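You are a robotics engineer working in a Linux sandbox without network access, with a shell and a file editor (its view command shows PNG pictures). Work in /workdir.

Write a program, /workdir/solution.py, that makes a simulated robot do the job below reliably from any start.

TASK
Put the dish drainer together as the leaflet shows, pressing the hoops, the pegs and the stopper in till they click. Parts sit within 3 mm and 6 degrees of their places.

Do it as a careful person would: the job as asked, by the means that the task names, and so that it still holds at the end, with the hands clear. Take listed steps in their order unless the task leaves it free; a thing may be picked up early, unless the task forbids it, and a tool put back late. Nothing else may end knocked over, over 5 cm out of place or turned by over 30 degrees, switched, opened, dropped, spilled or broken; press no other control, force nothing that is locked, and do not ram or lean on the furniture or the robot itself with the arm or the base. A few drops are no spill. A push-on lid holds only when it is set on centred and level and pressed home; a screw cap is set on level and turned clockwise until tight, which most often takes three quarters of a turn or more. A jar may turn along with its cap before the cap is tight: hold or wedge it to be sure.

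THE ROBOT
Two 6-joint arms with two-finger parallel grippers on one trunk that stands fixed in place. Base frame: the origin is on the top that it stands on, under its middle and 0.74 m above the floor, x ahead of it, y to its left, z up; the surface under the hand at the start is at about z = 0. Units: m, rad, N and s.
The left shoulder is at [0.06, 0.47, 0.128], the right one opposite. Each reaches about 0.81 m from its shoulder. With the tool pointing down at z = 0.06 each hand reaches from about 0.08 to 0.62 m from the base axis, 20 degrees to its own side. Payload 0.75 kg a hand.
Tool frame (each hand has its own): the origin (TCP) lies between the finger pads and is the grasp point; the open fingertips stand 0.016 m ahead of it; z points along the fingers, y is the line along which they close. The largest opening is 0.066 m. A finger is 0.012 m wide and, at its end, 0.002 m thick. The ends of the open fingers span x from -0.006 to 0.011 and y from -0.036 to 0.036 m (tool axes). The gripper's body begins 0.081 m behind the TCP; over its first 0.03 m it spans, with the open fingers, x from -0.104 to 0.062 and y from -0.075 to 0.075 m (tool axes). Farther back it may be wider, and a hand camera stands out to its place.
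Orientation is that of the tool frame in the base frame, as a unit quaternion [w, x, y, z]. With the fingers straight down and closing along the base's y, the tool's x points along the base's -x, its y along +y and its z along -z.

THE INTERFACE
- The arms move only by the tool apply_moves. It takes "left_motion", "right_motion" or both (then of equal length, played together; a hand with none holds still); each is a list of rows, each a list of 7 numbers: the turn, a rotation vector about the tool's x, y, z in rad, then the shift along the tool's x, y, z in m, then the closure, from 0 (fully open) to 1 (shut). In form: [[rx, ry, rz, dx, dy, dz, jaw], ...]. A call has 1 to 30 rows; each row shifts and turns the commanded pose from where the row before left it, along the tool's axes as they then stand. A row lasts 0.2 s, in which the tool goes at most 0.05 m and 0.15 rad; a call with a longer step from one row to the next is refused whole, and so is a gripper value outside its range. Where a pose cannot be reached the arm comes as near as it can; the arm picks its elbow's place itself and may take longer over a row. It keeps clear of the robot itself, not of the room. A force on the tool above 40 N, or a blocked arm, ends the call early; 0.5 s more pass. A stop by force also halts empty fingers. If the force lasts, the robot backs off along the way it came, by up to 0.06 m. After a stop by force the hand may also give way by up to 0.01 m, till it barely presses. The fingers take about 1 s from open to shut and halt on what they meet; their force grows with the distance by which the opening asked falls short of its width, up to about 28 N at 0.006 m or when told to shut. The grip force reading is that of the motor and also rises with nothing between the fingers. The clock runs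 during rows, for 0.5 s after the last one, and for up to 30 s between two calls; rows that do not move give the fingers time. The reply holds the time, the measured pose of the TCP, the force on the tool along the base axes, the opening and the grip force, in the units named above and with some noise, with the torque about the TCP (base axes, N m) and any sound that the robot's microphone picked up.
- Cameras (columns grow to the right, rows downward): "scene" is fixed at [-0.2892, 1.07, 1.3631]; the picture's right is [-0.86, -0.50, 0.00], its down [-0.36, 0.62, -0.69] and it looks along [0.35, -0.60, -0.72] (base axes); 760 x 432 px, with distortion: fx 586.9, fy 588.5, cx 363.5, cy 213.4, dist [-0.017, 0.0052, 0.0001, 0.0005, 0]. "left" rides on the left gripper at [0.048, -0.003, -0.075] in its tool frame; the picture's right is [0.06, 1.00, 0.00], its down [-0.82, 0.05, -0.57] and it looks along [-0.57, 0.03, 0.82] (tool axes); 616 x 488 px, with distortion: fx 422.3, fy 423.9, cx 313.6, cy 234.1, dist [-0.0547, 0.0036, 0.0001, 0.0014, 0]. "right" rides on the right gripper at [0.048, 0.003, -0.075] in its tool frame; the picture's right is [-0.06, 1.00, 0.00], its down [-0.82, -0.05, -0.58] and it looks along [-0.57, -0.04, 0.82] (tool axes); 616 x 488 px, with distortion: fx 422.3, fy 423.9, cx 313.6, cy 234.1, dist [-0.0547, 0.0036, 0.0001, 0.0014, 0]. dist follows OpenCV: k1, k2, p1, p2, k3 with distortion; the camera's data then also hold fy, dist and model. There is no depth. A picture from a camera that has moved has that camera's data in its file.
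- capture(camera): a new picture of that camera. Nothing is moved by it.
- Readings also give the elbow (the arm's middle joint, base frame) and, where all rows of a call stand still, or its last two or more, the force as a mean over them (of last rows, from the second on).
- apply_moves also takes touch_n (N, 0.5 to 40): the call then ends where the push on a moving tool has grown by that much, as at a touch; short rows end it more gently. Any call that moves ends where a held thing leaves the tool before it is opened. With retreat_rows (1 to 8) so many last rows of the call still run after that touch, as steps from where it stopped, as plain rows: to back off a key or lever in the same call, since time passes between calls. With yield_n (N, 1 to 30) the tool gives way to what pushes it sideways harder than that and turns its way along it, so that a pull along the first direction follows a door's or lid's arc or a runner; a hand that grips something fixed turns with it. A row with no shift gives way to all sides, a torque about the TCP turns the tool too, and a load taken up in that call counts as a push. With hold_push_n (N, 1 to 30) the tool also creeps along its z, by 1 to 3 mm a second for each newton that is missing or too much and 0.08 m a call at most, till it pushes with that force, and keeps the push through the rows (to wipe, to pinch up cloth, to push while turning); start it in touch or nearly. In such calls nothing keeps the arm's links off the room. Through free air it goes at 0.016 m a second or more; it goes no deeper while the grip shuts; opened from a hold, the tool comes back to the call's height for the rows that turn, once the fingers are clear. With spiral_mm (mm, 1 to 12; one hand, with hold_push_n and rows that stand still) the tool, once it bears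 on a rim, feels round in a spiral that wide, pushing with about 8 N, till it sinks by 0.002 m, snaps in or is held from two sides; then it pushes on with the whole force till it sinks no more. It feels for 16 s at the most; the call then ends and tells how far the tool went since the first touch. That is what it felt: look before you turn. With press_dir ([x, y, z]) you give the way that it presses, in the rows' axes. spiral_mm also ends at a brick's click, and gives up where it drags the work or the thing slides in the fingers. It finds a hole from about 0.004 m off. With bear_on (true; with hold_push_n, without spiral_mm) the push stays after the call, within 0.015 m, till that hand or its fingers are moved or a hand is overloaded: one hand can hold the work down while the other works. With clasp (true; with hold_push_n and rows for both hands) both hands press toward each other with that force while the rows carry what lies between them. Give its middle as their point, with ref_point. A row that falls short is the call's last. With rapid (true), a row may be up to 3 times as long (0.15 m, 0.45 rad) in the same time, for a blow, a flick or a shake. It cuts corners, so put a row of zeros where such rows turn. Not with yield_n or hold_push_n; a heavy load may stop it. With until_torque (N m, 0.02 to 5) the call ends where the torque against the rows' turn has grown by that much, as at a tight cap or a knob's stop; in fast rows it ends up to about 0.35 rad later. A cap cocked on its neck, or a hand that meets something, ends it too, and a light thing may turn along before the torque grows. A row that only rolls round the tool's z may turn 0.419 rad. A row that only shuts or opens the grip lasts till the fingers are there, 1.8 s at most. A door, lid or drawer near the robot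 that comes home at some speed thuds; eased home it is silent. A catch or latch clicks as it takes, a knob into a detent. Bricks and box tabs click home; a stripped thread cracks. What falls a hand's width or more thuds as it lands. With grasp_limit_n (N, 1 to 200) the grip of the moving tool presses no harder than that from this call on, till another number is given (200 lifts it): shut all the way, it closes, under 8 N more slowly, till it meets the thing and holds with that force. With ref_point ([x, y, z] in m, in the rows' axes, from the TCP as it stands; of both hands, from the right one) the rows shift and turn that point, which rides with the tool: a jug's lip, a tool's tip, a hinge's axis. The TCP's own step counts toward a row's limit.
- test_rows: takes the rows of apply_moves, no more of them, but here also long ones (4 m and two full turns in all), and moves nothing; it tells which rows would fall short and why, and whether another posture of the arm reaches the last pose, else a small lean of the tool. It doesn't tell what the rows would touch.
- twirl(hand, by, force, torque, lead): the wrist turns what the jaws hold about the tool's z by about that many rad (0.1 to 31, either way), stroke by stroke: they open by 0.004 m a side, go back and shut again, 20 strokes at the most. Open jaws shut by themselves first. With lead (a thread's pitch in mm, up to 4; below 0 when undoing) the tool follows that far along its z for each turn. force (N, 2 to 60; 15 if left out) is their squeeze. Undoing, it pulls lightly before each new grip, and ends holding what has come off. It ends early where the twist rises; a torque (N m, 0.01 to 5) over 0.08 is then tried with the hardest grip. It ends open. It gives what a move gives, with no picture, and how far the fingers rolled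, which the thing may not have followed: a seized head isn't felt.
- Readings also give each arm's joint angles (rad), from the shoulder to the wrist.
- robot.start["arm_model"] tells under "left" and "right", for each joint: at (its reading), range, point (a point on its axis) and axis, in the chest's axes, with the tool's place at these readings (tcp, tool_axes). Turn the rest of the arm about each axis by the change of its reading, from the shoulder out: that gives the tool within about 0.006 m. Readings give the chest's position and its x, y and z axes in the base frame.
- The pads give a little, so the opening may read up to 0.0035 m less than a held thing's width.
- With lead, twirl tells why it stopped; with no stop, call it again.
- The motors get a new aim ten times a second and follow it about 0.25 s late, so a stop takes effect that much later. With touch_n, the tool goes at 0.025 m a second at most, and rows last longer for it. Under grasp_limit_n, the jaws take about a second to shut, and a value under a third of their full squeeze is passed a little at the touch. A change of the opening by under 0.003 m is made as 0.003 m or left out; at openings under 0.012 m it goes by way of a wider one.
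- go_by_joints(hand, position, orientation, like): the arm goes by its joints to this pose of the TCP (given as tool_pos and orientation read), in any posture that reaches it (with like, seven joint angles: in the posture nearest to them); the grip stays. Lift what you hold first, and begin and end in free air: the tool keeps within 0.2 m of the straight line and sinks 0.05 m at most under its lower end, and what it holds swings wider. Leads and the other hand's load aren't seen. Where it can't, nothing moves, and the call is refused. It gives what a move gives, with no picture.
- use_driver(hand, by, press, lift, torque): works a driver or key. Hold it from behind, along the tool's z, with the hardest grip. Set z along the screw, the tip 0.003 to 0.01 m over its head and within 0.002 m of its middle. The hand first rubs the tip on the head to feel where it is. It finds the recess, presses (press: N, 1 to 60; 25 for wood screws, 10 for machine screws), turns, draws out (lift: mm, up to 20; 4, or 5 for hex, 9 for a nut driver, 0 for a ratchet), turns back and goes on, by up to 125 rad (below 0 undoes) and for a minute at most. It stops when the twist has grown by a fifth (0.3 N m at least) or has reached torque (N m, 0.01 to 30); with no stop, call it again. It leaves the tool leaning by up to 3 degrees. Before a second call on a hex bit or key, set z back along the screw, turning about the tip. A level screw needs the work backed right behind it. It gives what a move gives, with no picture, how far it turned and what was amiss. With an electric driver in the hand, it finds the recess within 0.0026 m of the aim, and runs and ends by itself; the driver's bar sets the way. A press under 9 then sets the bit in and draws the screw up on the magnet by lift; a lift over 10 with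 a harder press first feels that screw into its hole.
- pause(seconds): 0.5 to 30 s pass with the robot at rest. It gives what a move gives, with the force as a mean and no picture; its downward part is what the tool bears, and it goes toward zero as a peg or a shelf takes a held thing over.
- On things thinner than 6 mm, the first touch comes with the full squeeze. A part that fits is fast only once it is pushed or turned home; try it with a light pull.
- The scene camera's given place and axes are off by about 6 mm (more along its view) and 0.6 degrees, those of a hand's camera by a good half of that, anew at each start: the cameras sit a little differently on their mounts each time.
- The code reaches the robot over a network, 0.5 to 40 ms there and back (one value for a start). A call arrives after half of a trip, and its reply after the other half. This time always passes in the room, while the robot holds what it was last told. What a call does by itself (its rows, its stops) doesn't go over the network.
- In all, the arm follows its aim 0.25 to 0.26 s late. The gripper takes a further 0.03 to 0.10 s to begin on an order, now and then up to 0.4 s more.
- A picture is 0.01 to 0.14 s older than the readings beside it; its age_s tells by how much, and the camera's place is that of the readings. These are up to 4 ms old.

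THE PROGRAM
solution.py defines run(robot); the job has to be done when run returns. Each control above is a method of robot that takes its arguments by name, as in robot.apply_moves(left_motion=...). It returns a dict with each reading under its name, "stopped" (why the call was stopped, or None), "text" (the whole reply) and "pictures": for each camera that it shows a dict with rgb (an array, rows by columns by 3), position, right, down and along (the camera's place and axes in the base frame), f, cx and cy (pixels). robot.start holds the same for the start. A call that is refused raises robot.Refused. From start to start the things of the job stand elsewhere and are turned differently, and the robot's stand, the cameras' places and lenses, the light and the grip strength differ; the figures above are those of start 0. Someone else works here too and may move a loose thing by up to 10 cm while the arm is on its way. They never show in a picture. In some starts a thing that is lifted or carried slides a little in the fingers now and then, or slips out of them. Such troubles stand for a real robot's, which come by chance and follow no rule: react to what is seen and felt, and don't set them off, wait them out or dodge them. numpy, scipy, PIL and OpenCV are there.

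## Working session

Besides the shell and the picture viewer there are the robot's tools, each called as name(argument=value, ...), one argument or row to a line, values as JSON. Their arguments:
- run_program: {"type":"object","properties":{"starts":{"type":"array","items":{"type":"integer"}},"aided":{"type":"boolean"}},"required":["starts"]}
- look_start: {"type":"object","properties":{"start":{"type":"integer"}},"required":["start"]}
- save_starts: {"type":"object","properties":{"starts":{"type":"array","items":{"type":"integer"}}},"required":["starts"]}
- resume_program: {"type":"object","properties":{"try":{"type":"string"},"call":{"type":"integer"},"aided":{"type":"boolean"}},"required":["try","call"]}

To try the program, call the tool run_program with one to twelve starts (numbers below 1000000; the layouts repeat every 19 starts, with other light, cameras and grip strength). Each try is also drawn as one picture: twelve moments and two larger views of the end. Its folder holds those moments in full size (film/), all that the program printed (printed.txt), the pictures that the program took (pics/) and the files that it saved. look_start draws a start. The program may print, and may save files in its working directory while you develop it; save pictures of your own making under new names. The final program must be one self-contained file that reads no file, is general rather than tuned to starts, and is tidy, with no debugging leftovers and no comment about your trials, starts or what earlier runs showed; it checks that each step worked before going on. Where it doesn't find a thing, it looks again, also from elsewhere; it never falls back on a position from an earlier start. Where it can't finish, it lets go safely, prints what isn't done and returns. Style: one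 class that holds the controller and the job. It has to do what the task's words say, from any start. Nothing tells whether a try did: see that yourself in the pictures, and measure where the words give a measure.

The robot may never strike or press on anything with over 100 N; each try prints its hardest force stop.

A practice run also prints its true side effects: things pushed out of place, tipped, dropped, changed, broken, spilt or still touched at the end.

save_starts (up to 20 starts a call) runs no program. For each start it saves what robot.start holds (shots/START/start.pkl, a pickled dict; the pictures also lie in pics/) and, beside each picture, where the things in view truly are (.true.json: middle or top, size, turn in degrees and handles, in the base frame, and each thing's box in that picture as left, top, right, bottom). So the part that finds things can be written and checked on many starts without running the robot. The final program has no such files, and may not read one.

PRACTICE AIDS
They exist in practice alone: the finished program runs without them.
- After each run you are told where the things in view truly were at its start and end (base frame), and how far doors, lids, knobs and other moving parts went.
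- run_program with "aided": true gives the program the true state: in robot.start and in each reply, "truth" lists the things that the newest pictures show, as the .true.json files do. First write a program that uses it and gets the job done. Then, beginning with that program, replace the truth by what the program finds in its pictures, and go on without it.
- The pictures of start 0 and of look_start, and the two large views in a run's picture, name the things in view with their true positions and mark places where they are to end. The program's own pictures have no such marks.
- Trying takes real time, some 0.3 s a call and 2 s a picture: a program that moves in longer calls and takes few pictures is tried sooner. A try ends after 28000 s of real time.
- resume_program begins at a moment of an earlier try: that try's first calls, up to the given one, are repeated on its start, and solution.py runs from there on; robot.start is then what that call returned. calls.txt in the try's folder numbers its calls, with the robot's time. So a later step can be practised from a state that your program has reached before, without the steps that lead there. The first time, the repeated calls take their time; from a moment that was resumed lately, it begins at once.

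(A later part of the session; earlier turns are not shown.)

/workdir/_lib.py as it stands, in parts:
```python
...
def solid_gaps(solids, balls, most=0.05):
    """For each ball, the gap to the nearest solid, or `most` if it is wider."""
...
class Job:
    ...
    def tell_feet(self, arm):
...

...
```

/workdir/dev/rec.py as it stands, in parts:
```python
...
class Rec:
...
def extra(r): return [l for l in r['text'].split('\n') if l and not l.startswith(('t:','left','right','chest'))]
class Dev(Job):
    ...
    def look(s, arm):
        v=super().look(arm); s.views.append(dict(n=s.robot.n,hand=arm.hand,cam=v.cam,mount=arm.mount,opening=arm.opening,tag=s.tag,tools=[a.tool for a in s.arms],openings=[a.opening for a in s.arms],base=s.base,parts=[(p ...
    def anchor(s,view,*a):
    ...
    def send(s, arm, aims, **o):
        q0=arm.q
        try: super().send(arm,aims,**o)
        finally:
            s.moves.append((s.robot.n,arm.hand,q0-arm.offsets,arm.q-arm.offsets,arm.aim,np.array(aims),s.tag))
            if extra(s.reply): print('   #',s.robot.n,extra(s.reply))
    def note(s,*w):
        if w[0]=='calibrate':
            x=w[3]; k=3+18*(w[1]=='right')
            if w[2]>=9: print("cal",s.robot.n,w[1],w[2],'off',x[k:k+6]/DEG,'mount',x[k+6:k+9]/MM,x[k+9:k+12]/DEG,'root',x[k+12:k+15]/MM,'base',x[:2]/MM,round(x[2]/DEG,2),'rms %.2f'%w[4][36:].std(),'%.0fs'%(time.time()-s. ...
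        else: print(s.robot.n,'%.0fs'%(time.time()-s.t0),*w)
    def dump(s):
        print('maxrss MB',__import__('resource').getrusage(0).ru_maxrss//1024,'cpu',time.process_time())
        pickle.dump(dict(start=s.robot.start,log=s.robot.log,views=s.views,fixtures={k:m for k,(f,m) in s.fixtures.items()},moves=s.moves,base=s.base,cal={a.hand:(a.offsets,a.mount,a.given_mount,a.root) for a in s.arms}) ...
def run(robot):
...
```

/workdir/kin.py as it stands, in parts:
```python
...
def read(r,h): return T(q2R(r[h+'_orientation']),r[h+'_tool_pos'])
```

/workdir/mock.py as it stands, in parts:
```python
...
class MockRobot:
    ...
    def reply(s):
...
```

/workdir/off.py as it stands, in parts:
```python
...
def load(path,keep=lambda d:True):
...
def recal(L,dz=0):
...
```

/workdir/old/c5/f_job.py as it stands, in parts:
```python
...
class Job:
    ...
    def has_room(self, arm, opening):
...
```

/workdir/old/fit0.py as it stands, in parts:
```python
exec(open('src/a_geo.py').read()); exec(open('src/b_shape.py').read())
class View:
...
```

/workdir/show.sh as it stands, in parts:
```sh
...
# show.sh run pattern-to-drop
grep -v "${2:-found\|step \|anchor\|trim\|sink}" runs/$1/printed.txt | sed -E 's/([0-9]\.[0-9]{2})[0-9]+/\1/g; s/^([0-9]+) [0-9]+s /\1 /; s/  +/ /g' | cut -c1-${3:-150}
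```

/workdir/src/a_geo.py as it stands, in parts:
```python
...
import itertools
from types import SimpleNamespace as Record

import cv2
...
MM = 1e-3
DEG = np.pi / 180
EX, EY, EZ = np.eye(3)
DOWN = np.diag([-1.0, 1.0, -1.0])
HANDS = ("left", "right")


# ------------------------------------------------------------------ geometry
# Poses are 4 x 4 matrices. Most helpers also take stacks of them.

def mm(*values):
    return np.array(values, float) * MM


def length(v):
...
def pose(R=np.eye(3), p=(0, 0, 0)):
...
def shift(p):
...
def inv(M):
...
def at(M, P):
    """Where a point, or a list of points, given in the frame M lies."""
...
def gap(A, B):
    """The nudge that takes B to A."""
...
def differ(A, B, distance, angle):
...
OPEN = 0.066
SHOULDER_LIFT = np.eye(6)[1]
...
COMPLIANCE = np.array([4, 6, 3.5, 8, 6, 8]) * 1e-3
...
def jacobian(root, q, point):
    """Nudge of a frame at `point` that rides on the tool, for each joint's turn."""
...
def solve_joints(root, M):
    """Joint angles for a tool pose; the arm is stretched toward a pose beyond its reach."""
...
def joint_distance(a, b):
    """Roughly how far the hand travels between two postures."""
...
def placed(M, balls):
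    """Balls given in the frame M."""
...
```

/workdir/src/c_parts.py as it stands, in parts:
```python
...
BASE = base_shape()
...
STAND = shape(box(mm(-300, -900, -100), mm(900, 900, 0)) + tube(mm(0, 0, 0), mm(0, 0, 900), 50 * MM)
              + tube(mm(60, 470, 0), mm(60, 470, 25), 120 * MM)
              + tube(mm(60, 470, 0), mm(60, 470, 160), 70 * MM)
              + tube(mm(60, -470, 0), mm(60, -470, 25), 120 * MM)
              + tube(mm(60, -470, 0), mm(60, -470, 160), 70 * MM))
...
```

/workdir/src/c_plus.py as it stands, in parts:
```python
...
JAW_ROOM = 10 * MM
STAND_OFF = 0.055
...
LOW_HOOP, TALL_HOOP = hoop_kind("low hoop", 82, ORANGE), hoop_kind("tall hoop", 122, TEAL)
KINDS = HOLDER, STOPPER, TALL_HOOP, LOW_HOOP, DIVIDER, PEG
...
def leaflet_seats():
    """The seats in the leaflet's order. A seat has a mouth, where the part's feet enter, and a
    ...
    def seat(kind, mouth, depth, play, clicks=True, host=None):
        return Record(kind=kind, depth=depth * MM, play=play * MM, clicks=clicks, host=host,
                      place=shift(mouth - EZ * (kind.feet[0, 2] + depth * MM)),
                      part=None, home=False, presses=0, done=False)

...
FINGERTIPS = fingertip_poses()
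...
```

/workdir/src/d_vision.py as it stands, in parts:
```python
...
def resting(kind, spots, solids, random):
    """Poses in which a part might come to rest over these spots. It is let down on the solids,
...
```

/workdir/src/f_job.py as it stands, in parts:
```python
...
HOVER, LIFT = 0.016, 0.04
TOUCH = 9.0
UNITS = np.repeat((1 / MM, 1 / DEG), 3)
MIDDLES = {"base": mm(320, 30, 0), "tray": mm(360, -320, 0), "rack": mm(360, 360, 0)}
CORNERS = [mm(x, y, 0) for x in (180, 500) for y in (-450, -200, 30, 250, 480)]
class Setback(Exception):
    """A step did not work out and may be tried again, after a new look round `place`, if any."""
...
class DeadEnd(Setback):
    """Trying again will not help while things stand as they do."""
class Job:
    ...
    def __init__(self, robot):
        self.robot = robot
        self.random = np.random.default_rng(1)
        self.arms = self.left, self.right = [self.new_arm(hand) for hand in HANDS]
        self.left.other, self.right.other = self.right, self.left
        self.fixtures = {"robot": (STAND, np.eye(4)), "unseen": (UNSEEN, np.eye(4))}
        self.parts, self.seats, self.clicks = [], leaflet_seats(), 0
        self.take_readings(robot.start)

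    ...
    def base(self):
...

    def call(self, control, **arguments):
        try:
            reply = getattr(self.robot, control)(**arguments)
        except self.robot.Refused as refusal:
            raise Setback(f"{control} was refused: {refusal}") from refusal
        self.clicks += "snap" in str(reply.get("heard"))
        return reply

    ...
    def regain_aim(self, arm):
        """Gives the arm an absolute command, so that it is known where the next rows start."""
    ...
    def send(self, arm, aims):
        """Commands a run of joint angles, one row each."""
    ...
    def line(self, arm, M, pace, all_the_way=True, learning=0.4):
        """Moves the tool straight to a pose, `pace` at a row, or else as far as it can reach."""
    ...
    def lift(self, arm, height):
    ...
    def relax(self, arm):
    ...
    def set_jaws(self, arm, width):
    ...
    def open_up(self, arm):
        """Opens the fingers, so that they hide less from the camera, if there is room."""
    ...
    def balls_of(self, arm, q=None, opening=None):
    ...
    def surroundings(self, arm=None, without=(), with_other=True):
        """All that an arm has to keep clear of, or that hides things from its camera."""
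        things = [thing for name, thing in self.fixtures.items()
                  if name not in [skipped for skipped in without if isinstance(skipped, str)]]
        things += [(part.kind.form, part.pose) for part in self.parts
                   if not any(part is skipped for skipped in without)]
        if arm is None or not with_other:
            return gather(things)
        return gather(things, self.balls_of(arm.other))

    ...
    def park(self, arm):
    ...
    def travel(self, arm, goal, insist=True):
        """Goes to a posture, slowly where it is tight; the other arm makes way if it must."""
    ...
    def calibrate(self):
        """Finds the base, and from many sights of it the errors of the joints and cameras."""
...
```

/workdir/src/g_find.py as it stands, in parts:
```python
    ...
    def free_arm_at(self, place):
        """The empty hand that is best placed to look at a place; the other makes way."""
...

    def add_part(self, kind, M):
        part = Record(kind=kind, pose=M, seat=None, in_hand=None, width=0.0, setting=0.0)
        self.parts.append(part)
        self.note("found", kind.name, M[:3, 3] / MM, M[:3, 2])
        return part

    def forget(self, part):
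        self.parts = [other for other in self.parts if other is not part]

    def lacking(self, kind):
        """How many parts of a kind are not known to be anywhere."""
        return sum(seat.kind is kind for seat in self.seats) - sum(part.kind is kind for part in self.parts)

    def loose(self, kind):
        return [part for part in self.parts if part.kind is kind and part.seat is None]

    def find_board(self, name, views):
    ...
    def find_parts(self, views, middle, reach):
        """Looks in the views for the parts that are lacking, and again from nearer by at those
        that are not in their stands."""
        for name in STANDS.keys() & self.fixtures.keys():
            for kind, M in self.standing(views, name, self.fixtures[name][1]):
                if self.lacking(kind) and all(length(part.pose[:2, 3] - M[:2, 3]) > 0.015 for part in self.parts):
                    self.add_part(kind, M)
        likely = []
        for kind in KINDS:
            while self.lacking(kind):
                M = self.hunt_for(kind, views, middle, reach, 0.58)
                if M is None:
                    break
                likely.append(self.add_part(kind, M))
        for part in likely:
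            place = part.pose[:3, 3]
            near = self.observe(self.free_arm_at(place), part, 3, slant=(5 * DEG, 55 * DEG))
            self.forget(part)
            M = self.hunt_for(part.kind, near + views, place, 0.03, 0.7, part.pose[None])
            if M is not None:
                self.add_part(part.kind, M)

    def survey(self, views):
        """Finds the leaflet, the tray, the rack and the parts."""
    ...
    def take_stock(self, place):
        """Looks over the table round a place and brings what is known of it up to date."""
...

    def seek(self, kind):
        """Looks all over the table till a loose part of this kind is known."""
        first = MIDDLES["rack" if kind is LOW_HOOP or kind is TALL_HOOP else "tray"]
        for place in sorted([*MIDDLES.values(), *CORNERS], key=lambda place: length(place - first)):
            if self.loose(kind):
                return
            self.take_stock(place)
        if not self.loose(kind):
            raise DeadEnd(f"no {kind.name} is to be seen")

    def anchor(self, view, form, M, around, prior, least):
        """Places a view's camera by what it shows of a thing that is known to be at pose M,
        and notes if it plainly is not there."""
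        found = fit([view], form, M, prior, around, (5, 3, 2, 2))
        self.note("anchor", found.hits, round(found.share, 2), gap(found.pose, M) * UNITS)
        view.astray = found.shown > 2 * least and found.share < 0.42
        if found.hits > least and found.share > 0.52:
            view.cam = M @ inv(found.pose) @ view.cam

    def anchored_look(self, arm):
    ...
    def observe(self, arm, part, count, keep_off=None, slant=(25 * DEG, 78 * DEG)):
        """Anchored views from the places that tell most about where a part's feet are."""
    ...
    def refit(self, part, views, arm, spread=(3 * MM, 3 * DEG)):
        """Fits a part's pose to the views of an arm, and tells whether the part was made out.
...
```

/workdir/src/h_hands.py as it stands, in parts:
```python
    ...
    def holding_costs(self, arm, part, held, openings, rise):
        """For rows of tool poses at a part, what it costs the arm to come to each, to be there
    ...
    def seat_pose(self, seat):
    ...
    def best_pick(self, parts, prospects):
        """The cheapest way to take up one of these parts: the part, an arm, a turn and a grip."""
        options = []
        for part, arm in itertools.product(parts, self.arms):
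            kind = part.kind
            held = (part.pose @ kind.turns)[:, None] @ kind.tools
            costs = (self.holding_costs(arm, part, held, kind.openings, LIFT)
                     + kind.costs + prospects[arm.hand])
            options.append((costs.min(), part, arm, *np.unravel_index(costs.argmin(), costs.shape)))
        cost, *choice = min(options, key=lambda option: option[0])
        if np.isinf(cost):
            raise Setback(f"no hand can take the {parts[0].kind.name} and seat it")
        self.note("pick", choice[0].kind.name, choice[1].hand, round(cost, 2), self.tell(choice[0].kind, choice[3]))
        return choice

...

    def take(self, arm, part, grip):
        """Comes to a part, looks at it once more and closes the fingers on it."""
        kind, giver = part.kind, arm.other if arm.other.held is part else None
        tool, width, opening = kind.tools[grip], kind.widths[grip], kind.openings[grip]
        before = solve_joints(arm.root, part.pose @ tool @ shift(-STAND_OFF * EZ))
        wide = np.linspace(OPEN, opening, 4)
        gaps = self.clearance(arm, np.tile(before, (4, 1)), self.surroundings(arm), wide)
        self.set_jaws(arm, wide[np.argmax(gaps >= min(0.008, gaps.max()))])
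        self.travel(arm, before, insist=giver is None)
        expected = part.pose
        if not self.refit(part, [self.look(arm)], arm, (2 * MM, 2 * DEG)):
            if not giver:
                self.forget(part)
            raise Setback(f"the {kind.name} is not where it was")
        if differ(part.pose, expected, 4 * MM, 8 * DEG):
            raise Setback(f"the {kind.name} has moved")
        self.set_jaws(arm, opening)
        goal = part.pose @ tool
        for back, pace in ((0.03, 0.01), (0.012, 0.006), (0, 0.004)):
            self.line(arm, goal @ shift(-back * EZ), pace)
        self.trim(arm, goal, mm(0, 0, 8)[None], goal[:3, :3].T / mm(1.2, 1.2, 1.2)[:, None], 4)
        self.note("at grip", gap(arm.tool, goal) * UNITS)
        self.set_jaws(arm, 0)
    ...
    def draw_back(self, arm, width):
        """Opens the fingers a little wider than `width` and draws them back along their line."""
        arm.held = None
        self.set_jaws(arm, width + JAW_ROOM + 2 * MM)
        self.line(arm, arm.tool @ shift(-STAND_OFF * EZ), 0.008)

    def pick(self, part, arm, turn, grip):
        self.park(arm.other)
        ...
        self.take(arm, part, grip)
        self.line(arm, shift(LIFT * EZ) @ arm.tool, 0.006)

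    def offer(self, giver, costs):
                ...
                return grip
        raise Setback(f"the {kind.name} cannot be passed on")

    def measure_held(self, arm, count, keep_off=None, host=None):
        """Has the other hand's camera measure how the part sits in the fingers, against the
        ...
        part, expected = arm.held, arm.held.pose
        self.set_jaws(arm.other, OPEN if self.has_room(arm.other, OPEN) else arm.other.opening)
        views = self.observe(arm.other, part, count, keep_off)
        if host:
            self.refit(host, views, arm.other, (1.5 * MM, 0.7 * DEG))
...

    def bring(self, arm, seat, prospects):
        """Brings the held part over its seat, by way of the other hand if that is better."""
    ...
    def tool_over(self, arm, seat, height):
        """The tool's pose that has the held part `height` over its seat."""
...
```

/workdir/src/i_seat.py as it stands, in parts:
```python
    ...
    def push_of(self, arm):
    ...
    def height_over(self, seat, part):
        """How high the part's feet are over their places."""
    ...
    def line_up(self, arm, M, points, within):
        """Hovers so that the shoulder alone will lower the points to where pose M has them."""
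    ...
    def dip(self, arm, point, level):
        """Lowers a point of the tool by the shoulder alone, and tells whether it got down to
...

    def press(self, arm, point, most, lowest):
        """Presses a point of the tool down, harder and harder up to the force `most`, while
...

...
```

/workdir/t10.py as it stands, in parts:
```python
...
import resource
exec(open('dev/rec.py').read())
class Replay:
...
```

```bash
cd /workdir; python3 - <<'E'
p='src/a_geo.py'; s=open(p).read()
s=s.replace("from types import SimpleNamespace as Record\n","")
s=s.replace('''HANDS = ("left", "right")
''','''HANDS = ("left", "right")


class Record:
    """A bundle of named values."""

    def __init__(self, **values):
        vars(self).update(values)
''')
open(p,'w').write(s)
p='src/c_plus.py'; s=open(p).read()
s=s.replace("part=None, home=False, presses=0, done=False)","part=None, home=False, done=False, blocked=False, presses=0, setbacks=0)")
open(p,'w').write(s)
p='src/f_job.py'; s=open(p).read()
old=s[s.index('        things = [thing for name, thing'):s.index('        if arm is None or not with_other')]
s=s.replace(old,'''        things = [thing for name, thing in self.fixtures.items() if name not in without]
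        things += [(part.kind.form, part.pose) for part in self.parts if part not in without]
''')
s=s.replace("self.parts, self.seats, self.clicks = [], leaflet_seats(), 0","self.parts, self.seats, self.not_found = [], leaflet_seats(), set()\n        self.pressed = None")
s=s.replace('''        self.clicks += "snap" in str(reply.get("heard"))
''','''        if self.pressed and "snap" in str(reply.get("heard")):
            self.pressed.home = True
''')
s=s.replace('''    def call(self, control, **arguments):
''','''    def call(self, control, **arguments):
        """Works a control. A click tells that the part which is being pressed has gone home."""
''')
open(p,'w').write(s)

p='src/g_find.py'; s=open(p).read()
old=s[s.index('    def add_part'):s.index('    def lacking')]
s=s.replace(old,'''    def add_part(self, kind, M):
        part = Record(kind=kind, pose=M, seat=None, in_hand=None, width=0.0, setting=0.0)
        self.parts.append(part)
        self.note("found", kind.name, M[:3, 3] / MM, M[:3, 2])
        return part

    def claim(self, part):
        """Gives a part to the free seat that it already stands in, if there is one."""
        body = part.kind.balls[:, :3]
        for seat in self.seats:
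            if seat.kind is part.kind and not seat.part and (not seat.host or seat.host.part):
                seated = at(self.seat_pose(seat) @ part.kind.turns, body)
                if length(seated - at(part.pose, body)).max(1).min() < (6 if seat.clicks else 3) * MM:
                    seat.part, seat.home, part.seat = part, not seat.clicks, seat

''')
s=s.replace("self.forget(part)","self.parts.remove(part)")
s=s.replace("                self.add_part(part.kind, M)\n","                self.claim(self.add_part(part.kind, M))\n")
old=s[s.index('    def seek(self'):s.index('    def anchor(self')]
s=s.replace(old,'''    def seek(self, kind):
        """Looks all over the table, if need be, till no part of this kind is lacking."""
        first = MIDDLES["rack" if kind in (LOW_HOOP, TALL_HOOP) else "tray"]
        for place in sorted([*MIDDLES.values(), *CORNERS], key=lambda place: length(place - first)):
            if self.lacking(kind) and kind not in self.not_found:
                self.take_stock(place)
        if self.lacking(kind):
            self.not_found.add(kind)

''')
s=s.replace("return sum(seat.kind is kind for seat in self.seats) - sum(part.kind is kind for part in self.parts)","return [seat.kind for seat in self.seats].count(kind) - [part.kind for part in self.parts].count(kind)")
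open(p,'w').write(s)

p='src/h_hands.py'; s=open(p).read()
s=s.replace('raise Setback(f"no hand can take the','raise DeadEnd(f"no hand can take the')
s=s.replace('''            if not giver:
                self.forget(part)
            raise Setback(f"the {kind.name} is not where it was")
''','''            raise self.missed(part, "is not where it was")
''').replace('''            if not giver:
                self.forget(part)
            raise Setback(f"the {kind.name} is not in the fingers")
''','''            raise self.missed(part, "is not in the fingers")
''')
s=s.replace('''    def take(self, arm, part, grip):''','''    def missed(self, part, how):
        """The setback for a part that was not met; unless it is held, it has to be found anew."""
        if part in (self.left.held, self.right.held):
            return Setback(f"the {part.kind.name} {how}")
        self.parts.remove(part)
        return Setback(f"the {part.kind.name} {how}", part.pose[:3, 3])

    def take(self, arm, part, grip):''')
s=s.replace("self.line(arm, arm.tool @ shift(-STAND_OFF * EZ), 0.008)","self.line(arm, arm.tool @ shift(-STAND_OFF * EZ), 0.008, all_the_way=False)")
s=s.replace('''        self.line(arm, shift(LIFT * EZ) @ arm.tool, 0.006)
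''','''        self.lift(arm, LIFT)

    def put_down(self, arm):
        """Lays the held part down where there is room, lets go, and sees how it has come to lie."""
        part, spots = arm.held, self.random.uniform(mm(150, -480, 0), mm(520, 480, 0), (4000, 3))
        self.park(arm.other)
        poses = resting(part.kind, spots, self.surroundings(without=[part]), self.random)
        body = placed(poses, part.kind.balls)
        room = np.minimum(solid_gaps(self.surroundings(without=[part, "robot", "tray", "rack"]), body),
                          solid_gaps(STAND, body + mm(0, 0, 30, 0))).min(1)
        poses, room = poses[room > 0.01], room[room > 0.01]
        tools = poses @ inv(part.in_hand)
        costs = self.holding_costs(arm, part, tools[:, None], np.array([min(part.width + JAW_ROOM, OPEN)]), LIFT)
        costs = costs[:, 0] + 30 * (poses[:, 2, 3] - room) + 2 * length(poses[:, :3, 3] - arm.tool[:3, 3])
        if np.isinf(costs.min(initial=np.inf)):
            raise Setback(f"there is no room to put the {part.kind.name} down")
        self.travel(arm, solve_joints(arm.root, shift(0.025 * EZ) @ tools[costs.argmin()]))
        self.line(arm, tools[costs.argmin()], 0.004)
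        self.parts.remove(part)
        self.draw_back(arm, part.width)
        self.take_stock(part.pose[:3, 3])
''')
s=s.replace("        self.set_jaws(arm.other, OPEN if self.has_room(arm.other, OPEN) else arm.other.opening)\n        views = self.observe(arm.other, part, count, keep_off)\n",'''        self.open_up(arm.other)
        views = self.observe(arm.other, part, count, keep_off)
        if views and all(view.astray for view in views):
            raise Setback("the base is not where it was", self.base[:3, 3])
''')
s=s.replace('raise Setback(f"the {kind.name} cannot be passed on")','raise DeadEnd(f"the {kind.name} cannot be passed on")')
open(p,'w').write(s)

p='src/i_seat.py'; s=open(p).read()
s=s[:s.index('    def press(self')]+'''    def press(self, arm, seat, point, most, lowest):
        """Presses a point of the tool down, harder and harder till a click or up to the force
        `most`, while the other joints hold their angles. Tells whether that force was reached."""
        start, lags = arm.q, self.lags(arm, arm.q)
        give = -COMPLIANCE * jacobian(arm.root, start, at(arm.tool, point))[2]
        rest = start - arm.offsets - np.where(SHOULDER_LIFT, lags[0], lags.mean(0))
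        for step in range(1, 26):
            rest -= 0.5 * (arm.q - start) * (1 - SHOULDER_LIFT)
            aim = rest + give * np.where(SHOULDER_LIFT, 2.2 * step, max(self.push_of(arm) - 2, 0))
            clicked = seat.home
            try:
                self.send(arm, [aim, aim])
            except Setback:
                firm, arm.stopped = True, False
                break
            force = self.reply[arm.hand + "_wrist_force"]
            self.note("press", (at(arm.tool, point)[2] - lowest) / MM, np.array(force), (arm.q - start) * 1e3, arm.opening / MM, self.tell_feet(arm))
            firm = force[2] > most or length(force) > 35
            if clicked or firm or at(arm.tool, point)[2] < lowest:
                break
        self.relax(arm)
        return firm

    def lower_into(self, arm, seat):
        """Lets the held part down into its seat, and tells whether it got to the bottom."""
        part, self.pressed, seat.home = arm.held, seat, False
        feet = at(part.in_hand, part.kind.feet)
        foot, bottom = feet.mean(0), at(self.seat_pose(seat), part.kind.feet.mean(0))[2]
        self.line_up(arm, self.tool_over(arm, seat, seat.depth), feet, seat.play)
        if not self.dip(arm, foot, bottom + seat.depth - 3.5 * MM):
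            return False
        for height in np.arange(self.height_over(seat, part) - 8 * MM, -7 * MM, -8 * MM):
            self.line(arm, self.tool_over(arm, seat, max(height, 1 * MM)), 0.003, learning=0.2)
            self.note("sink", self.push_of(arm), self.tell_feet(arm))
            if self.push_of(arm) > TOUCH + 3:
                break
        if self.height_over(seat, part) > 9 * MM:
            return False
        self.press(arm, seat, foot, 21 if seat.clicks else TOUCH, bottom - 1.5 * MM)
        if not seat.clicks:
            seat.home = self.height_over(seat, part) < 2.5 * MM
        return seat.home or seat.clicks and self.height_over(seat, part) < 5 * MM

    def insert(self, arm, seat):
        """Measures the held part over its seat, puts it in and lets go."""
        part = arm.held
        for attempt in range(5):
            M = self.tool_over(arm, seat, 0)
            ways = solve_joints(arm.root, np.array([M, M @ shift(-STAND_OFF * EZ)]))
            if not self.measure_held(arm, 3, self.balls_of(arm, ways).reshape(-1, 4),
                                     seat.host and seat.host.part):
                raise Setback(f"the {part.kind.name} has shifted in the fingers")
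            if self.lower_into(arm, seat):
                seat.part, part.seat = part, seat
                part.pose = self.seat_pose(seat) @ shift(np.clip(self.height_over(seat, part), 0, 1) * EZ)
                return self.draw_back(arm, part.width)
            self.note("blocked", attempt)
            self.lift(arm, seat.depth + HOVER - self.height_over(seat, part))
        raise Setback(f"the {part.kind.name} does not go into its seat", part.pose[:3, 3])

    def press_home(self, seat):
        """Presses on a part with the tips of the shut fingers till it clicks. One that stays
        silent under several firm presses was home already."""
        part, self.pressed = seat.part, seat
        for top in at(part.pose, np.tile(part.kind.tops, (3, 1)))[:4]:
            tools = shift(top) @ FINGERTIPS
            tilts = np.arccos(-tools[:, 2, 2].clip(-1, 1))
            costs = np.array([self.holding_costs(arm, part, tools[None], 0 * tilts, HOVER)[0]
                              + 0.5 * joint_distance(solve_joints(arm.root, tools), arm.q)
                              for arm in self.arms]) + (tilts / (35 * DEG)) ** 2
            if np.isinf(costs.min()):
                continue
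            side, best = np.unravel_index(costs.argmin(), costs.shape)
            arm, M = self.arms[side], tools[best]
            tip = at(inv(M), top)
            self.note("fingertips", arm.hand, tilts[best] / DEG, top)
            self.set_jaws(arm, 0)
            self.travel(arm, solve_joints(arm.root, shift(0.016 * EZ) @ M))
            self.line_up(arm, M, tip[None], 1 * MM)
            seat.presses += self.press(arm, seat, tip, 32, top[2] - 7 * MM)
            self.lift(arm, 0.03)
            if seat.home or seat.presses > 3:
                seat.home = True
                return
        raise Setback(f"the {part.kind.name} does not click")

    def sits(self, seat, arm, views):
        """Whether the views show the seat's part in its place, or None if they do not show it."""
        part = seat.part
        if seat.host:
            self.refit(seat.host.part, views, arm, (1 * MM, 0.5 * DEG))
        part.pose = self.seat_pose(seat)
        if not self.refit(part, views, arm, (1.5 * MM, 2 * DEG)):
            return None
        self.note("check", gap(part.pose, self.seat_pose(seat)) * UNITS)
        return not differ(part.pose, self.seat_pose(seat), (2.7 if seat.home else 6) * MM, 5 * DEG)

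    def check(self, seat, watcher):
        """Makes sure by eye that a part sits in its place. One that is not even near it counts
        as loose again."""
        part = seat.part
        verdict = watcher and self.sits(seat, watcher, [self.anchored_look(watcher)])
        if not verdict:
            arm = self.free_arm_at(part.pose[:3, 3])
            verdict = self.sits(seat, arm, self.observe(arm, part, 3))
        if verdict:
            if seat.home and seat.clicks:
                part.pose = self.seat_pose(seat)
            return
        seat.home = False
        if verdict is None or not seat.clicks or differ(part.pose, self.seat_pose(seat), 8 * MM, 6 * DEG):
            seat.part = part.seat = None
            raise self.missed(part, "does not sit in its place")

    # -------------------------------------------------------------- the job as a whole

    def fetch(self, seat):
        """Brings a part over the seat and gives the arm that holds it."""
        for arm in self.arms:
            if arm.held:
                return self.bring(arm, seat, self.prospects(arm.held, seat))
        free = self.loose(seat.kind)
        if not free:
            raise DeadEnd(f"no {seat.kind.name} is to be seen")
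        prospects = self.prospects(free[0], seat)
        part, arm, turn, grip = self.best_pick(free, prospects)
        self.pick(part, arm, turn, grip)
        return self.bring(arm, seat, prospects)

    def fill(self, seat):
        """Gets a part into the seat and home, and makes sure of it."""
        for arm in self.arms:
            if arm.held and (arm.held.kind is not seat.kind or seat.part or seat.setbacks % 5 == 4):
                self.put_down(arm)
        self.seek(seat.kind)
        watcher = None
        if not seat.part:
            arm = self.fetch(seat)
            self.insert(arm, seat)
            watcher = arm.other
        self.check(seat, watcher)
        if not seat.home:
            self.press_home(seat)
            self.check(seat, watcher)
        if not seat.home:
            raise Setback(f"the {seat.kind.name} is not right down")
        seat.done, self.pressed = True, None

    def recover(self, place):
        """Gets the arms and what is known of the table in order after a setback."""
        for arm in self.arms:
            if arm.stopped:
                self.relax(arm)
            if arm.held and arm.opening < max(arm.held.width - 6 * MM, 0.3 * MM):
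                self.note("lost", arm.held.kind.name, arm.held.pose[:3, 3])
                place = arm.held.pose[:3, 3]
                self.parts.remove(arm.held)
                self.draw_back(arm, arm.held.width)
            elif arm.stopped:
                self.lift(arm, 0.03)
            if arm.stopped or arm.aim is None:
                self.regain_aim(arm)
                arm.stopped = False
        if place is not None and "unseen" not in self.fixtures:
            self.take_stock(place)

    def attempt(self, work, *arguments, tries=3):
        """Does a piece of work, again after a setback, and tells whether it got done."""
        place = None
        for _ in range(tries):
            try:
                self.recover(place)
                work(*arguments)
                return True
            except Setback as setback:
                self.note("SETBACK", setback)
                place = setback.place
        return False

    def next_seat(self):
        """The first seat in the leaflet's order that can be worked on."""
        return next((seat for seat in self.seats if not seat.done and not seat.blocked
                     and seat.setbacks < 12 and (not seat.host or seat.host.done)), None)

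    def work_on(self, seat):
        """Fills a seat; one that is out of reach waits till another part has been cleared away."""
        self.now = seat
        self.note("=====", seat.kind.name, self.seats.index(seat))
        try:
            self.fill(seat)
        except DeadEnd as setback:
            self.note("DEAD END", setback)
            seat.blocked = True
        except Setback:
            seat.setbacks += 1
            raise
        else:
            for other in self.seats:
                other.blocked = False

    def assemble(self):
        while self.next_seat():
            seat = self.next_seat()
            if not self.attempt(self.work_on, seat, tries=6):
                seat.setbacks += 1

    def leave(self):
        for arm in self.arms:
            if arm.held:
                self.put_down(arm)
        for arm in self.arms:
            self.park(arm)

    def run(self):
        if self.attempt(lambda: self.survey(self.calibrate())):
            self.assemble()
            self.attempt(self.take_stock, self.base[:3, 3])
            self.assemble()
        self.attempt(self.leave)
        undone = [seat.kind.name for seat in self.seats if not seat.done]
        print("Not in place: " + ", ".join(undone) if undone else "The drainer is put together.")
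'''
open(p,'w').write(s)

s=open('dev/rec.py').read()
s=s.replace("if extra(s.reply): print('   #',s.robot.n,extra(s.reply))","x=[l for l in extra(s.reply) if not l.startswith('stops so')]\n            if x: s.note('   #',x)")
s=s.replace("base=s.base,parts=","base=s.fixtures.get('base',(0,None))[1],parts=").replace("base=s.base,cal","base=s.fixtures.get('base',(0,None))[1],cal")
s=s.replace('''if w[2]>=9: print("cal",''','''if w[2]>=9: s.note("cal",''').replace('''s.note("cal",s.robot.n,''','''s.note("cal",''')
s=s.replace("else: print(s.robot.n,'%.0fs'%(time.time()-s.t0),*w)","""else:
            print(s.robot.n,'%.0fs'%(time.time()-s.t0),*w,file=open('notes.txt','a'))
            if w[0] in('SETBACK','DEAD END','lost','MOVED'): print(s.robot.n,str(w[1])[:60])""")
s=s.replace("print('maxrss MB',__import__('resource').getrusage(0).ru_maxrss//1024,'cpu',time.process_time())","print('MB',__import__('resource').getrusage(0).ru_maxrss//1024,'cpu',int(time.process_time()),'calls',s.robot.n)")
open('dev/rec.py','w').write(s)
E
sed -i 's/printed.txt/notes.txt/' show.sh; cat t7.py t10.py; ls runs/009_start20
```

```text
from mock import *
exec(open('dev/rec.py').read())
LAG*=0
TR=pickle.load(open('truth19.pkl','rb'))
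NAMES={'glass peg':PEG,'low plate hoop':LOW_HOOP,'tall plate hoop':TALL_HOOP,'cutlery holder':HOLDER,'cutlery divider':DIVIDER}
def setup(k,cls):
    job=cls(Rec(MockRobot(k))); T=TR[k]; rng=np.random.default_rng(k)
    for arm in job.arms: job.regain_aim(arm)
    b=[t for t in T if 'base' in t['name']][0]; job.base=upright(*b['centre'][:2],BASE_LEVEL,b['yaw']*DEG); del job.fixtures['unseen']
    far=at(job.base,np.array([(x,y,0) for x in(-1,1) for y in(-1,1)])*np.r_[BASE_HALF,0])[:,0].max()
    job.fixtures['leaflet']=LEAFLET,upright(max(far+.022,.48),b['centre'][1],0,0)
    def row(n): 
        C=np.array(sorted([t['centre'] for t in T if n in t['name']])); return C,np.arctan2(*(C[-1]-C[0])[1::-1])
    C,a=row('peg'); tray=upright(*C[0,:2],0,a)@shift(mm(110,-88,0)); job.fixtures['tray']=TRAY,tray
    C,a=row('hoop'); rack=upright(*C[0,:2],0,a)@shift(mm(135,0,0)); job.fixtures['rack']=RACK,rack
    add=lambda kind,M: job.parts.append(Record(kind=kind,pose=M,in_hand=None,setting=0.,seat=None))
    for kind,M in STANDS['tray']: add(kind,tray@M)
    for i in range(7): kind,M=STANDS['rack'][2*i+(i>3)]; add(kind,rack@M)
    H=[t for t in T if 'holder' in t['name']]
    for t in H: add(HOLDER,upright(*t['centre'],t['yaw']*DEG)@pose(about(0,t['tilt']*DEG)))
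    for kind,n,z,R in((HOLDER,2-len(H),.057,np.eye(3)),(STOPPER,1,.0215,about(1,110*DEG))):
        while n:
            M=tray@shift((rng.uniform(-.13,.16),rng.uniform(-.1,.1),z))@pose(about(2,rng.uniform(0,7))@R)
            if solid_gaps(gather([(p.kind.form,p.pose) for p in job.parts]),placed(M,kind.balls)).min()>.008: add(kind,M); n-=1
    return job
class M(Dev):
    def route(s,arm,goal,around):
        w=super().route(arm,goal,around)
        if w is None and 0:
            ld=s.load_of(arm)
            for q in(arm.q,goal):
                S=np.vstack([q,s.stations(arm,q)]); print(tool_at(arm.root,q)[:3,2:].T.ravel(),q,'\n room',joint_room(S),'\n gap',s.clearance(arm,S,around,load=ld)*1e3)
        return w
    def refit(s,*a,**k): return True
    def look(s,arm): return arm.view
    def set_jaws(s,arm,w,**o): super().set_jaws(arm,w or s.w,**o)
    def take(s,arm,part,grip): s.w=part.kind.widths[grip]; super().take(arm,part,grip)
    def note(s,*w):
        if w[0]=='pick': s.line_.append('%s %s %.1f t%s'%(w[1][:4],w[2][0],w[3],w[4].split()[-1]))
        if w[0]=='pass': s.line_[-1]+=' >%s t%s'%(w[1][0],w[3].split()[-1])
if __name__=='__main__':
  for k in map(int,sys.argv[1:]):
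    job=setup(k,M); job.line_=[]; t=time.time()
    for step in job.steps:
        for seat in step:
            free=[p for p in job.parts if p.kind is seat.kind and p.seat is None]; part=free[0]
            try:
                pr=job.prospects(free[0],seat); part,arm,turn,grip=job.best_pick(free,pr); job.pick(part,arm,turn,grip); arm=job.bring(arm,seat,pr)
                job.line(arm,job.tool_over(arm,seat,0)); job.draw_back(arm)
            except Setback as e:
                job.line_.append('!!'+str(e))
                for a in job.arms: a.held=None; job.follow(a,np.linspace(a.q,HOME[a.hand],40))
            part.seat=seat; seat.part=part; part.pose=job.seat_pose(seat)
    print(k,'yaw %.0f'%(yaw_of(job.base)/DEG),'%.0fs'%(time.time()-t),job.robot.n,' | '.join(job.line_),flush=True)
from mock import *
import resource
exec(open('dev/rec.py').read())
class Replay:
    Refused=RuntimeError
L=load('runs/008_start3',lambda d:d['n']<70); V=L['V']; recal(L)
job=Dev(Rec(MockRobot(3))); job.base=L['base']; print('rss',resource.getrusage(0).ru_maxrss//1024)
G=[[v for v in V if v.n<=45],[v for v in V if v.n>45 and v.hand=='left'],[v for v in V if v.n>45 and v.hand=='right']]; print([len(g) for g in G])
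job.scan=lambda arm,s: G[1+(arm.hand=='right')]; job.park=lambda a:0
t=time.time(); job.survey(G[0]); print('rss',resource.getrusage(0).ru_maxrss//1024,time.time()-t)

t=time.time(); p=[p for p in job.parts if p.kind is PEG][0]; job.prospects(p,job.steps[1][0]); print(time.time()-t,resource.getrusage(0).ru_maxrss//1024)
calls.txt
film
film.png
log.pkl
pics
printed.txt
solution.py
```

```bash
cd /workdir; grep -n "def " src/i_seat.py | head -40; cat > t10.py <<'E'
from mock import *
import resource
exec(open('dev/rec.py').read())
class S(Dev):
    def note(s,*w):
        if w[0] in('leaflet','board','hunt'): s.out.append(' '.join('%.2f'%x if isinstance(x,float) else str(x.round() if hasattr(x,'round') and w[0]=='hunt' else x) for x in w))
    def park(s,a): pass
    def open_up(s,a): pass
    def observe(s,*a,**k): return []
for run in sys.argv[1:]:
    txt=open('runs/'+run+'/printed.txt').read().split('\n'); n0=int([l for l in txt if 'leaflet' in l][0].split()[0]); n1=int([l for l in txt if 'board tray' in l][0].split()[0])
    L=load('runs/'+run,lambda d:d['n']<=n1); V=L['V']; recal(L)
    job=S(Rec(MockRobot(3))); job.fixtures['base']=BASE,L['base']; job.out=[]
    G=[[v for v in V if v.n<=n0][::2],[v for v in V if v.n>n0 and v.hand=='left'],[v for v in V if v.n>n0 and v.hand=='right']]
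    job.scan=lambda arm,*a: list(G[1+(arm.hand=='right')])
    t=time.process_time(); job.survey(G[0]); print(run,'%.0fs'%(time.process_time()-t),resource.getrusage(0).ru_maxrss//1024,'lacking',[k.name for k in KINDS if job.lacking(k)],'\n  ',' | '.join(job.out),flush=True)
E
python3 t10.py 009_start0 009_start2 009_start3 009_start4 009_start5 > o1.txt 2>&1 & python3 t10.py 009_start6 009_start7 009_start8 009_start11 009_start20 > o2.txt 2>&1; wait; cat o1.txt o2.txt
```

```text
3:    def push_of(self, arm):
6:    def height_over(self, seat, part):
10:    def line_up(self, arm, M, points, within):
19:    def dip(self, arm, point, level):
34:    def press(self, arm, seat, point, most, lowest):
57:    def lower_into(self, arm, seat):
77:    def insert(self, arm, seat):
94:    def press_home(self, seat):
120:    def sits(self, seat, arm, views):
131:    def check(self, seat, watcher):
150:    def fetch(self, seat):
163:    def fill(self, seat):
182:    def recover(self, place):
200:    def attempt(self, work, *arguments, tries=3):
213:    def next_seat(self):
218:    def work_on(self, seat):
234:    def assemble(self):
240:    def leave(self):
247:    def run(self):
009_start0 48s 1499 lacking [] 
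   leaflet 132 0.84 [0.54 0.07 0.  ] | board rack 532 0.64 | board tray 359 0.71 | hunt holder 614 0.92 [ 445. -315.   57.] | hunt holder 535 0.91 [ 325. -406.   54.] | hunt stopper 252 0.98 [ 402. -220.   21.] | hunt holder 613 0.92 [ 445. -315.   57.] | hunt holder 535 0.91 [ 325. -406.   54.] | hunt stopper 253 0.98 [ 402. -220.   21.]
009_start2 44s 1540 lacking [] 
   leaflet 112 0.90 [0.51 0.07 0.  ] | board rack 584 0.70 | board tray 291 0.61 | hunt holder 550 0.89 [ 335. -410.   54.] | hunt holder 528 0.87 [ 494. -371.   54.] | hunt stopper 140 0.89 [ 418. -179.   20.] | hunt holder 549 0.89 [ 335. -410.   54.] | hunt holder 528 0.87 [ 494. -371.   54.] | hunt stopper 138 0.88 [ 418. -179.   20.]
009_start3 44s 1574 lacking [] 
   leaflet 143 0.99 [0.5 0.  0. ] | board rack 594 0.68 | board tray 307 0.60 | hunt holder 442 0.93 [ 371. -464.   54.] | hunt holder 358 0.96 [ 266. -465.   53.] | hunt stopper 174 0.99 [ 472. -298.   17.] | hunt holder 442 0.93 [ 371. -464.   54.] | hunt holder 358 0.96 [ 266. -465.   54.] | hunt stopper 172 1.00 [ 472. -298.   17.]
009_start4 45s 1574 lacking [] 
   leaflet 188 0.99 [0.56 0.04 0.  ] | board rack 580 0.71 | board tray 324 0.63 | hunt holder 560 0.94 [ 382. -386.   57.] | hunt holder 510 0.90 [ 494. -242.   57.] | hunt stopper 244 0.96 [ 337. -260.   23.] | hunt holder 569 0.94 [ 382. -386.   57.] | hunt holder 512 0.90 [ 494. -242.   57.] | hunt stopper 247 0.96 [ 337. -260.   22.]
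009_start5 46s 1574 lacking [] 
   leaflet 129 0.99 [0.55 0.06 0.  ] | board rack 474 0.66 | board tray 353 0.65 | hunt holder 555 0.95 [ 507. -223.   57.] | hunt holder 505 0.94 [ 300. -407.   55.] | hunt stopper 220 0.99 [ 504. -340.   21.] | hunt holder 555 0.95 [ 507. -223.   57.] | hunt holder 506 0.94 [ 300. -407.   55.] | hunt stopper 220 0.99 [ 504. -340.   21.]
009_start6 47s 1501 lacking [] 
   leaflet 76 0.87 [0.5  0.05 0.  ] | board rack 529 0.63 | board tray 353 0.71 | hunt holder 609 0.92 [ 451. -303.   56.] | hunt holder 439 0.94 [ 356. -332.   57.] | hunt stopper 206 0.98 [ 438. -183.   16.] | hunt holder 592 0.95 [ 451. -303.   56.] | hunt holder 436 0.93 [ 356. -332.   57.] | hunt stopper 205 0.98 [ 438. -183.   16.]
009_start7 45s 1532 lacking [] 
   leaflet 65 0.96 [0.55 0.01 0.  ] | board rack 635 0.76 | board tray 353 0.72 | hunt holder 524 0.86 [ 406. -358.   58.] | hunt holder 420 0.84 [ 508. -285.   57.] | hunt stopper 212 0.83 [ 336. -242.   22.] | hunt holder 499 0.86 [ 406. -358.   58.] | hunt holder 417 0.83 [ 508. -285.   57.] | hunt stopper 213 0.83 [ 336. -242.   22.]
009_start8 40s 1532 lacking [] 
   leaflet 114 0.99 [0.55 0.06 0.  ] | board rack 501 0.64 | board tray 277 0.63 | hunt holder 500 0.96 [ 490. -372.   57.] | hunt holder 464 0.92 [ 500. -257.   57.] | hunt stopper 81 0.99 [ 521. -166.   16.] | hunt holder 500 0.96 [ 490. -372.   57.] | hunt holder 424 0.92 [ 500. -257.   57.] | hunt stopper 81 0.99 [ 521. -166.   16.]
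009_start11 50s 1542 lacking [] 
   leaflet 162 0.92 [0.56 0.06 0.  ] | board rack 614 0.71 | board tray 447 0.73 | hunt holder 603 0.90 [ 431. -262.   56.] | hunt holder 507 0.85 [ 509. -412.   53.] | hunt stopper 222 0.87 [ 315. -329.   21.] | hunt holder 604 0.90 [ 431. -262.   56.] | hunt holder 509 0.85 [ 509. -412.   53.] | hunt stopper 222 0.87 [ 315. -329.   21.]
009_start20 53s 1590 lacking ['low hoop'] 
   leaflet 124 0.98 [0.5  0.01 0.  ] | board rack 531 0.69 | board tray 345 0.66 | hunt holder 651 0.95 [ 443. -319.   57.] | hunt holder 578 0.93 [ 467. -408.   57.] | hunt stopper 276 1.00 [ 310. -305.   21.] | hunt low hoop 146 0.41 [ 481. -124.   51.] | hunt holder 621 0.94 [ 443. -319.   57.] | hunt holder 578 0.93 [ 467. -408.   57.] | hunt stopper 280 0.99 [ 310. -305.   21.]
```

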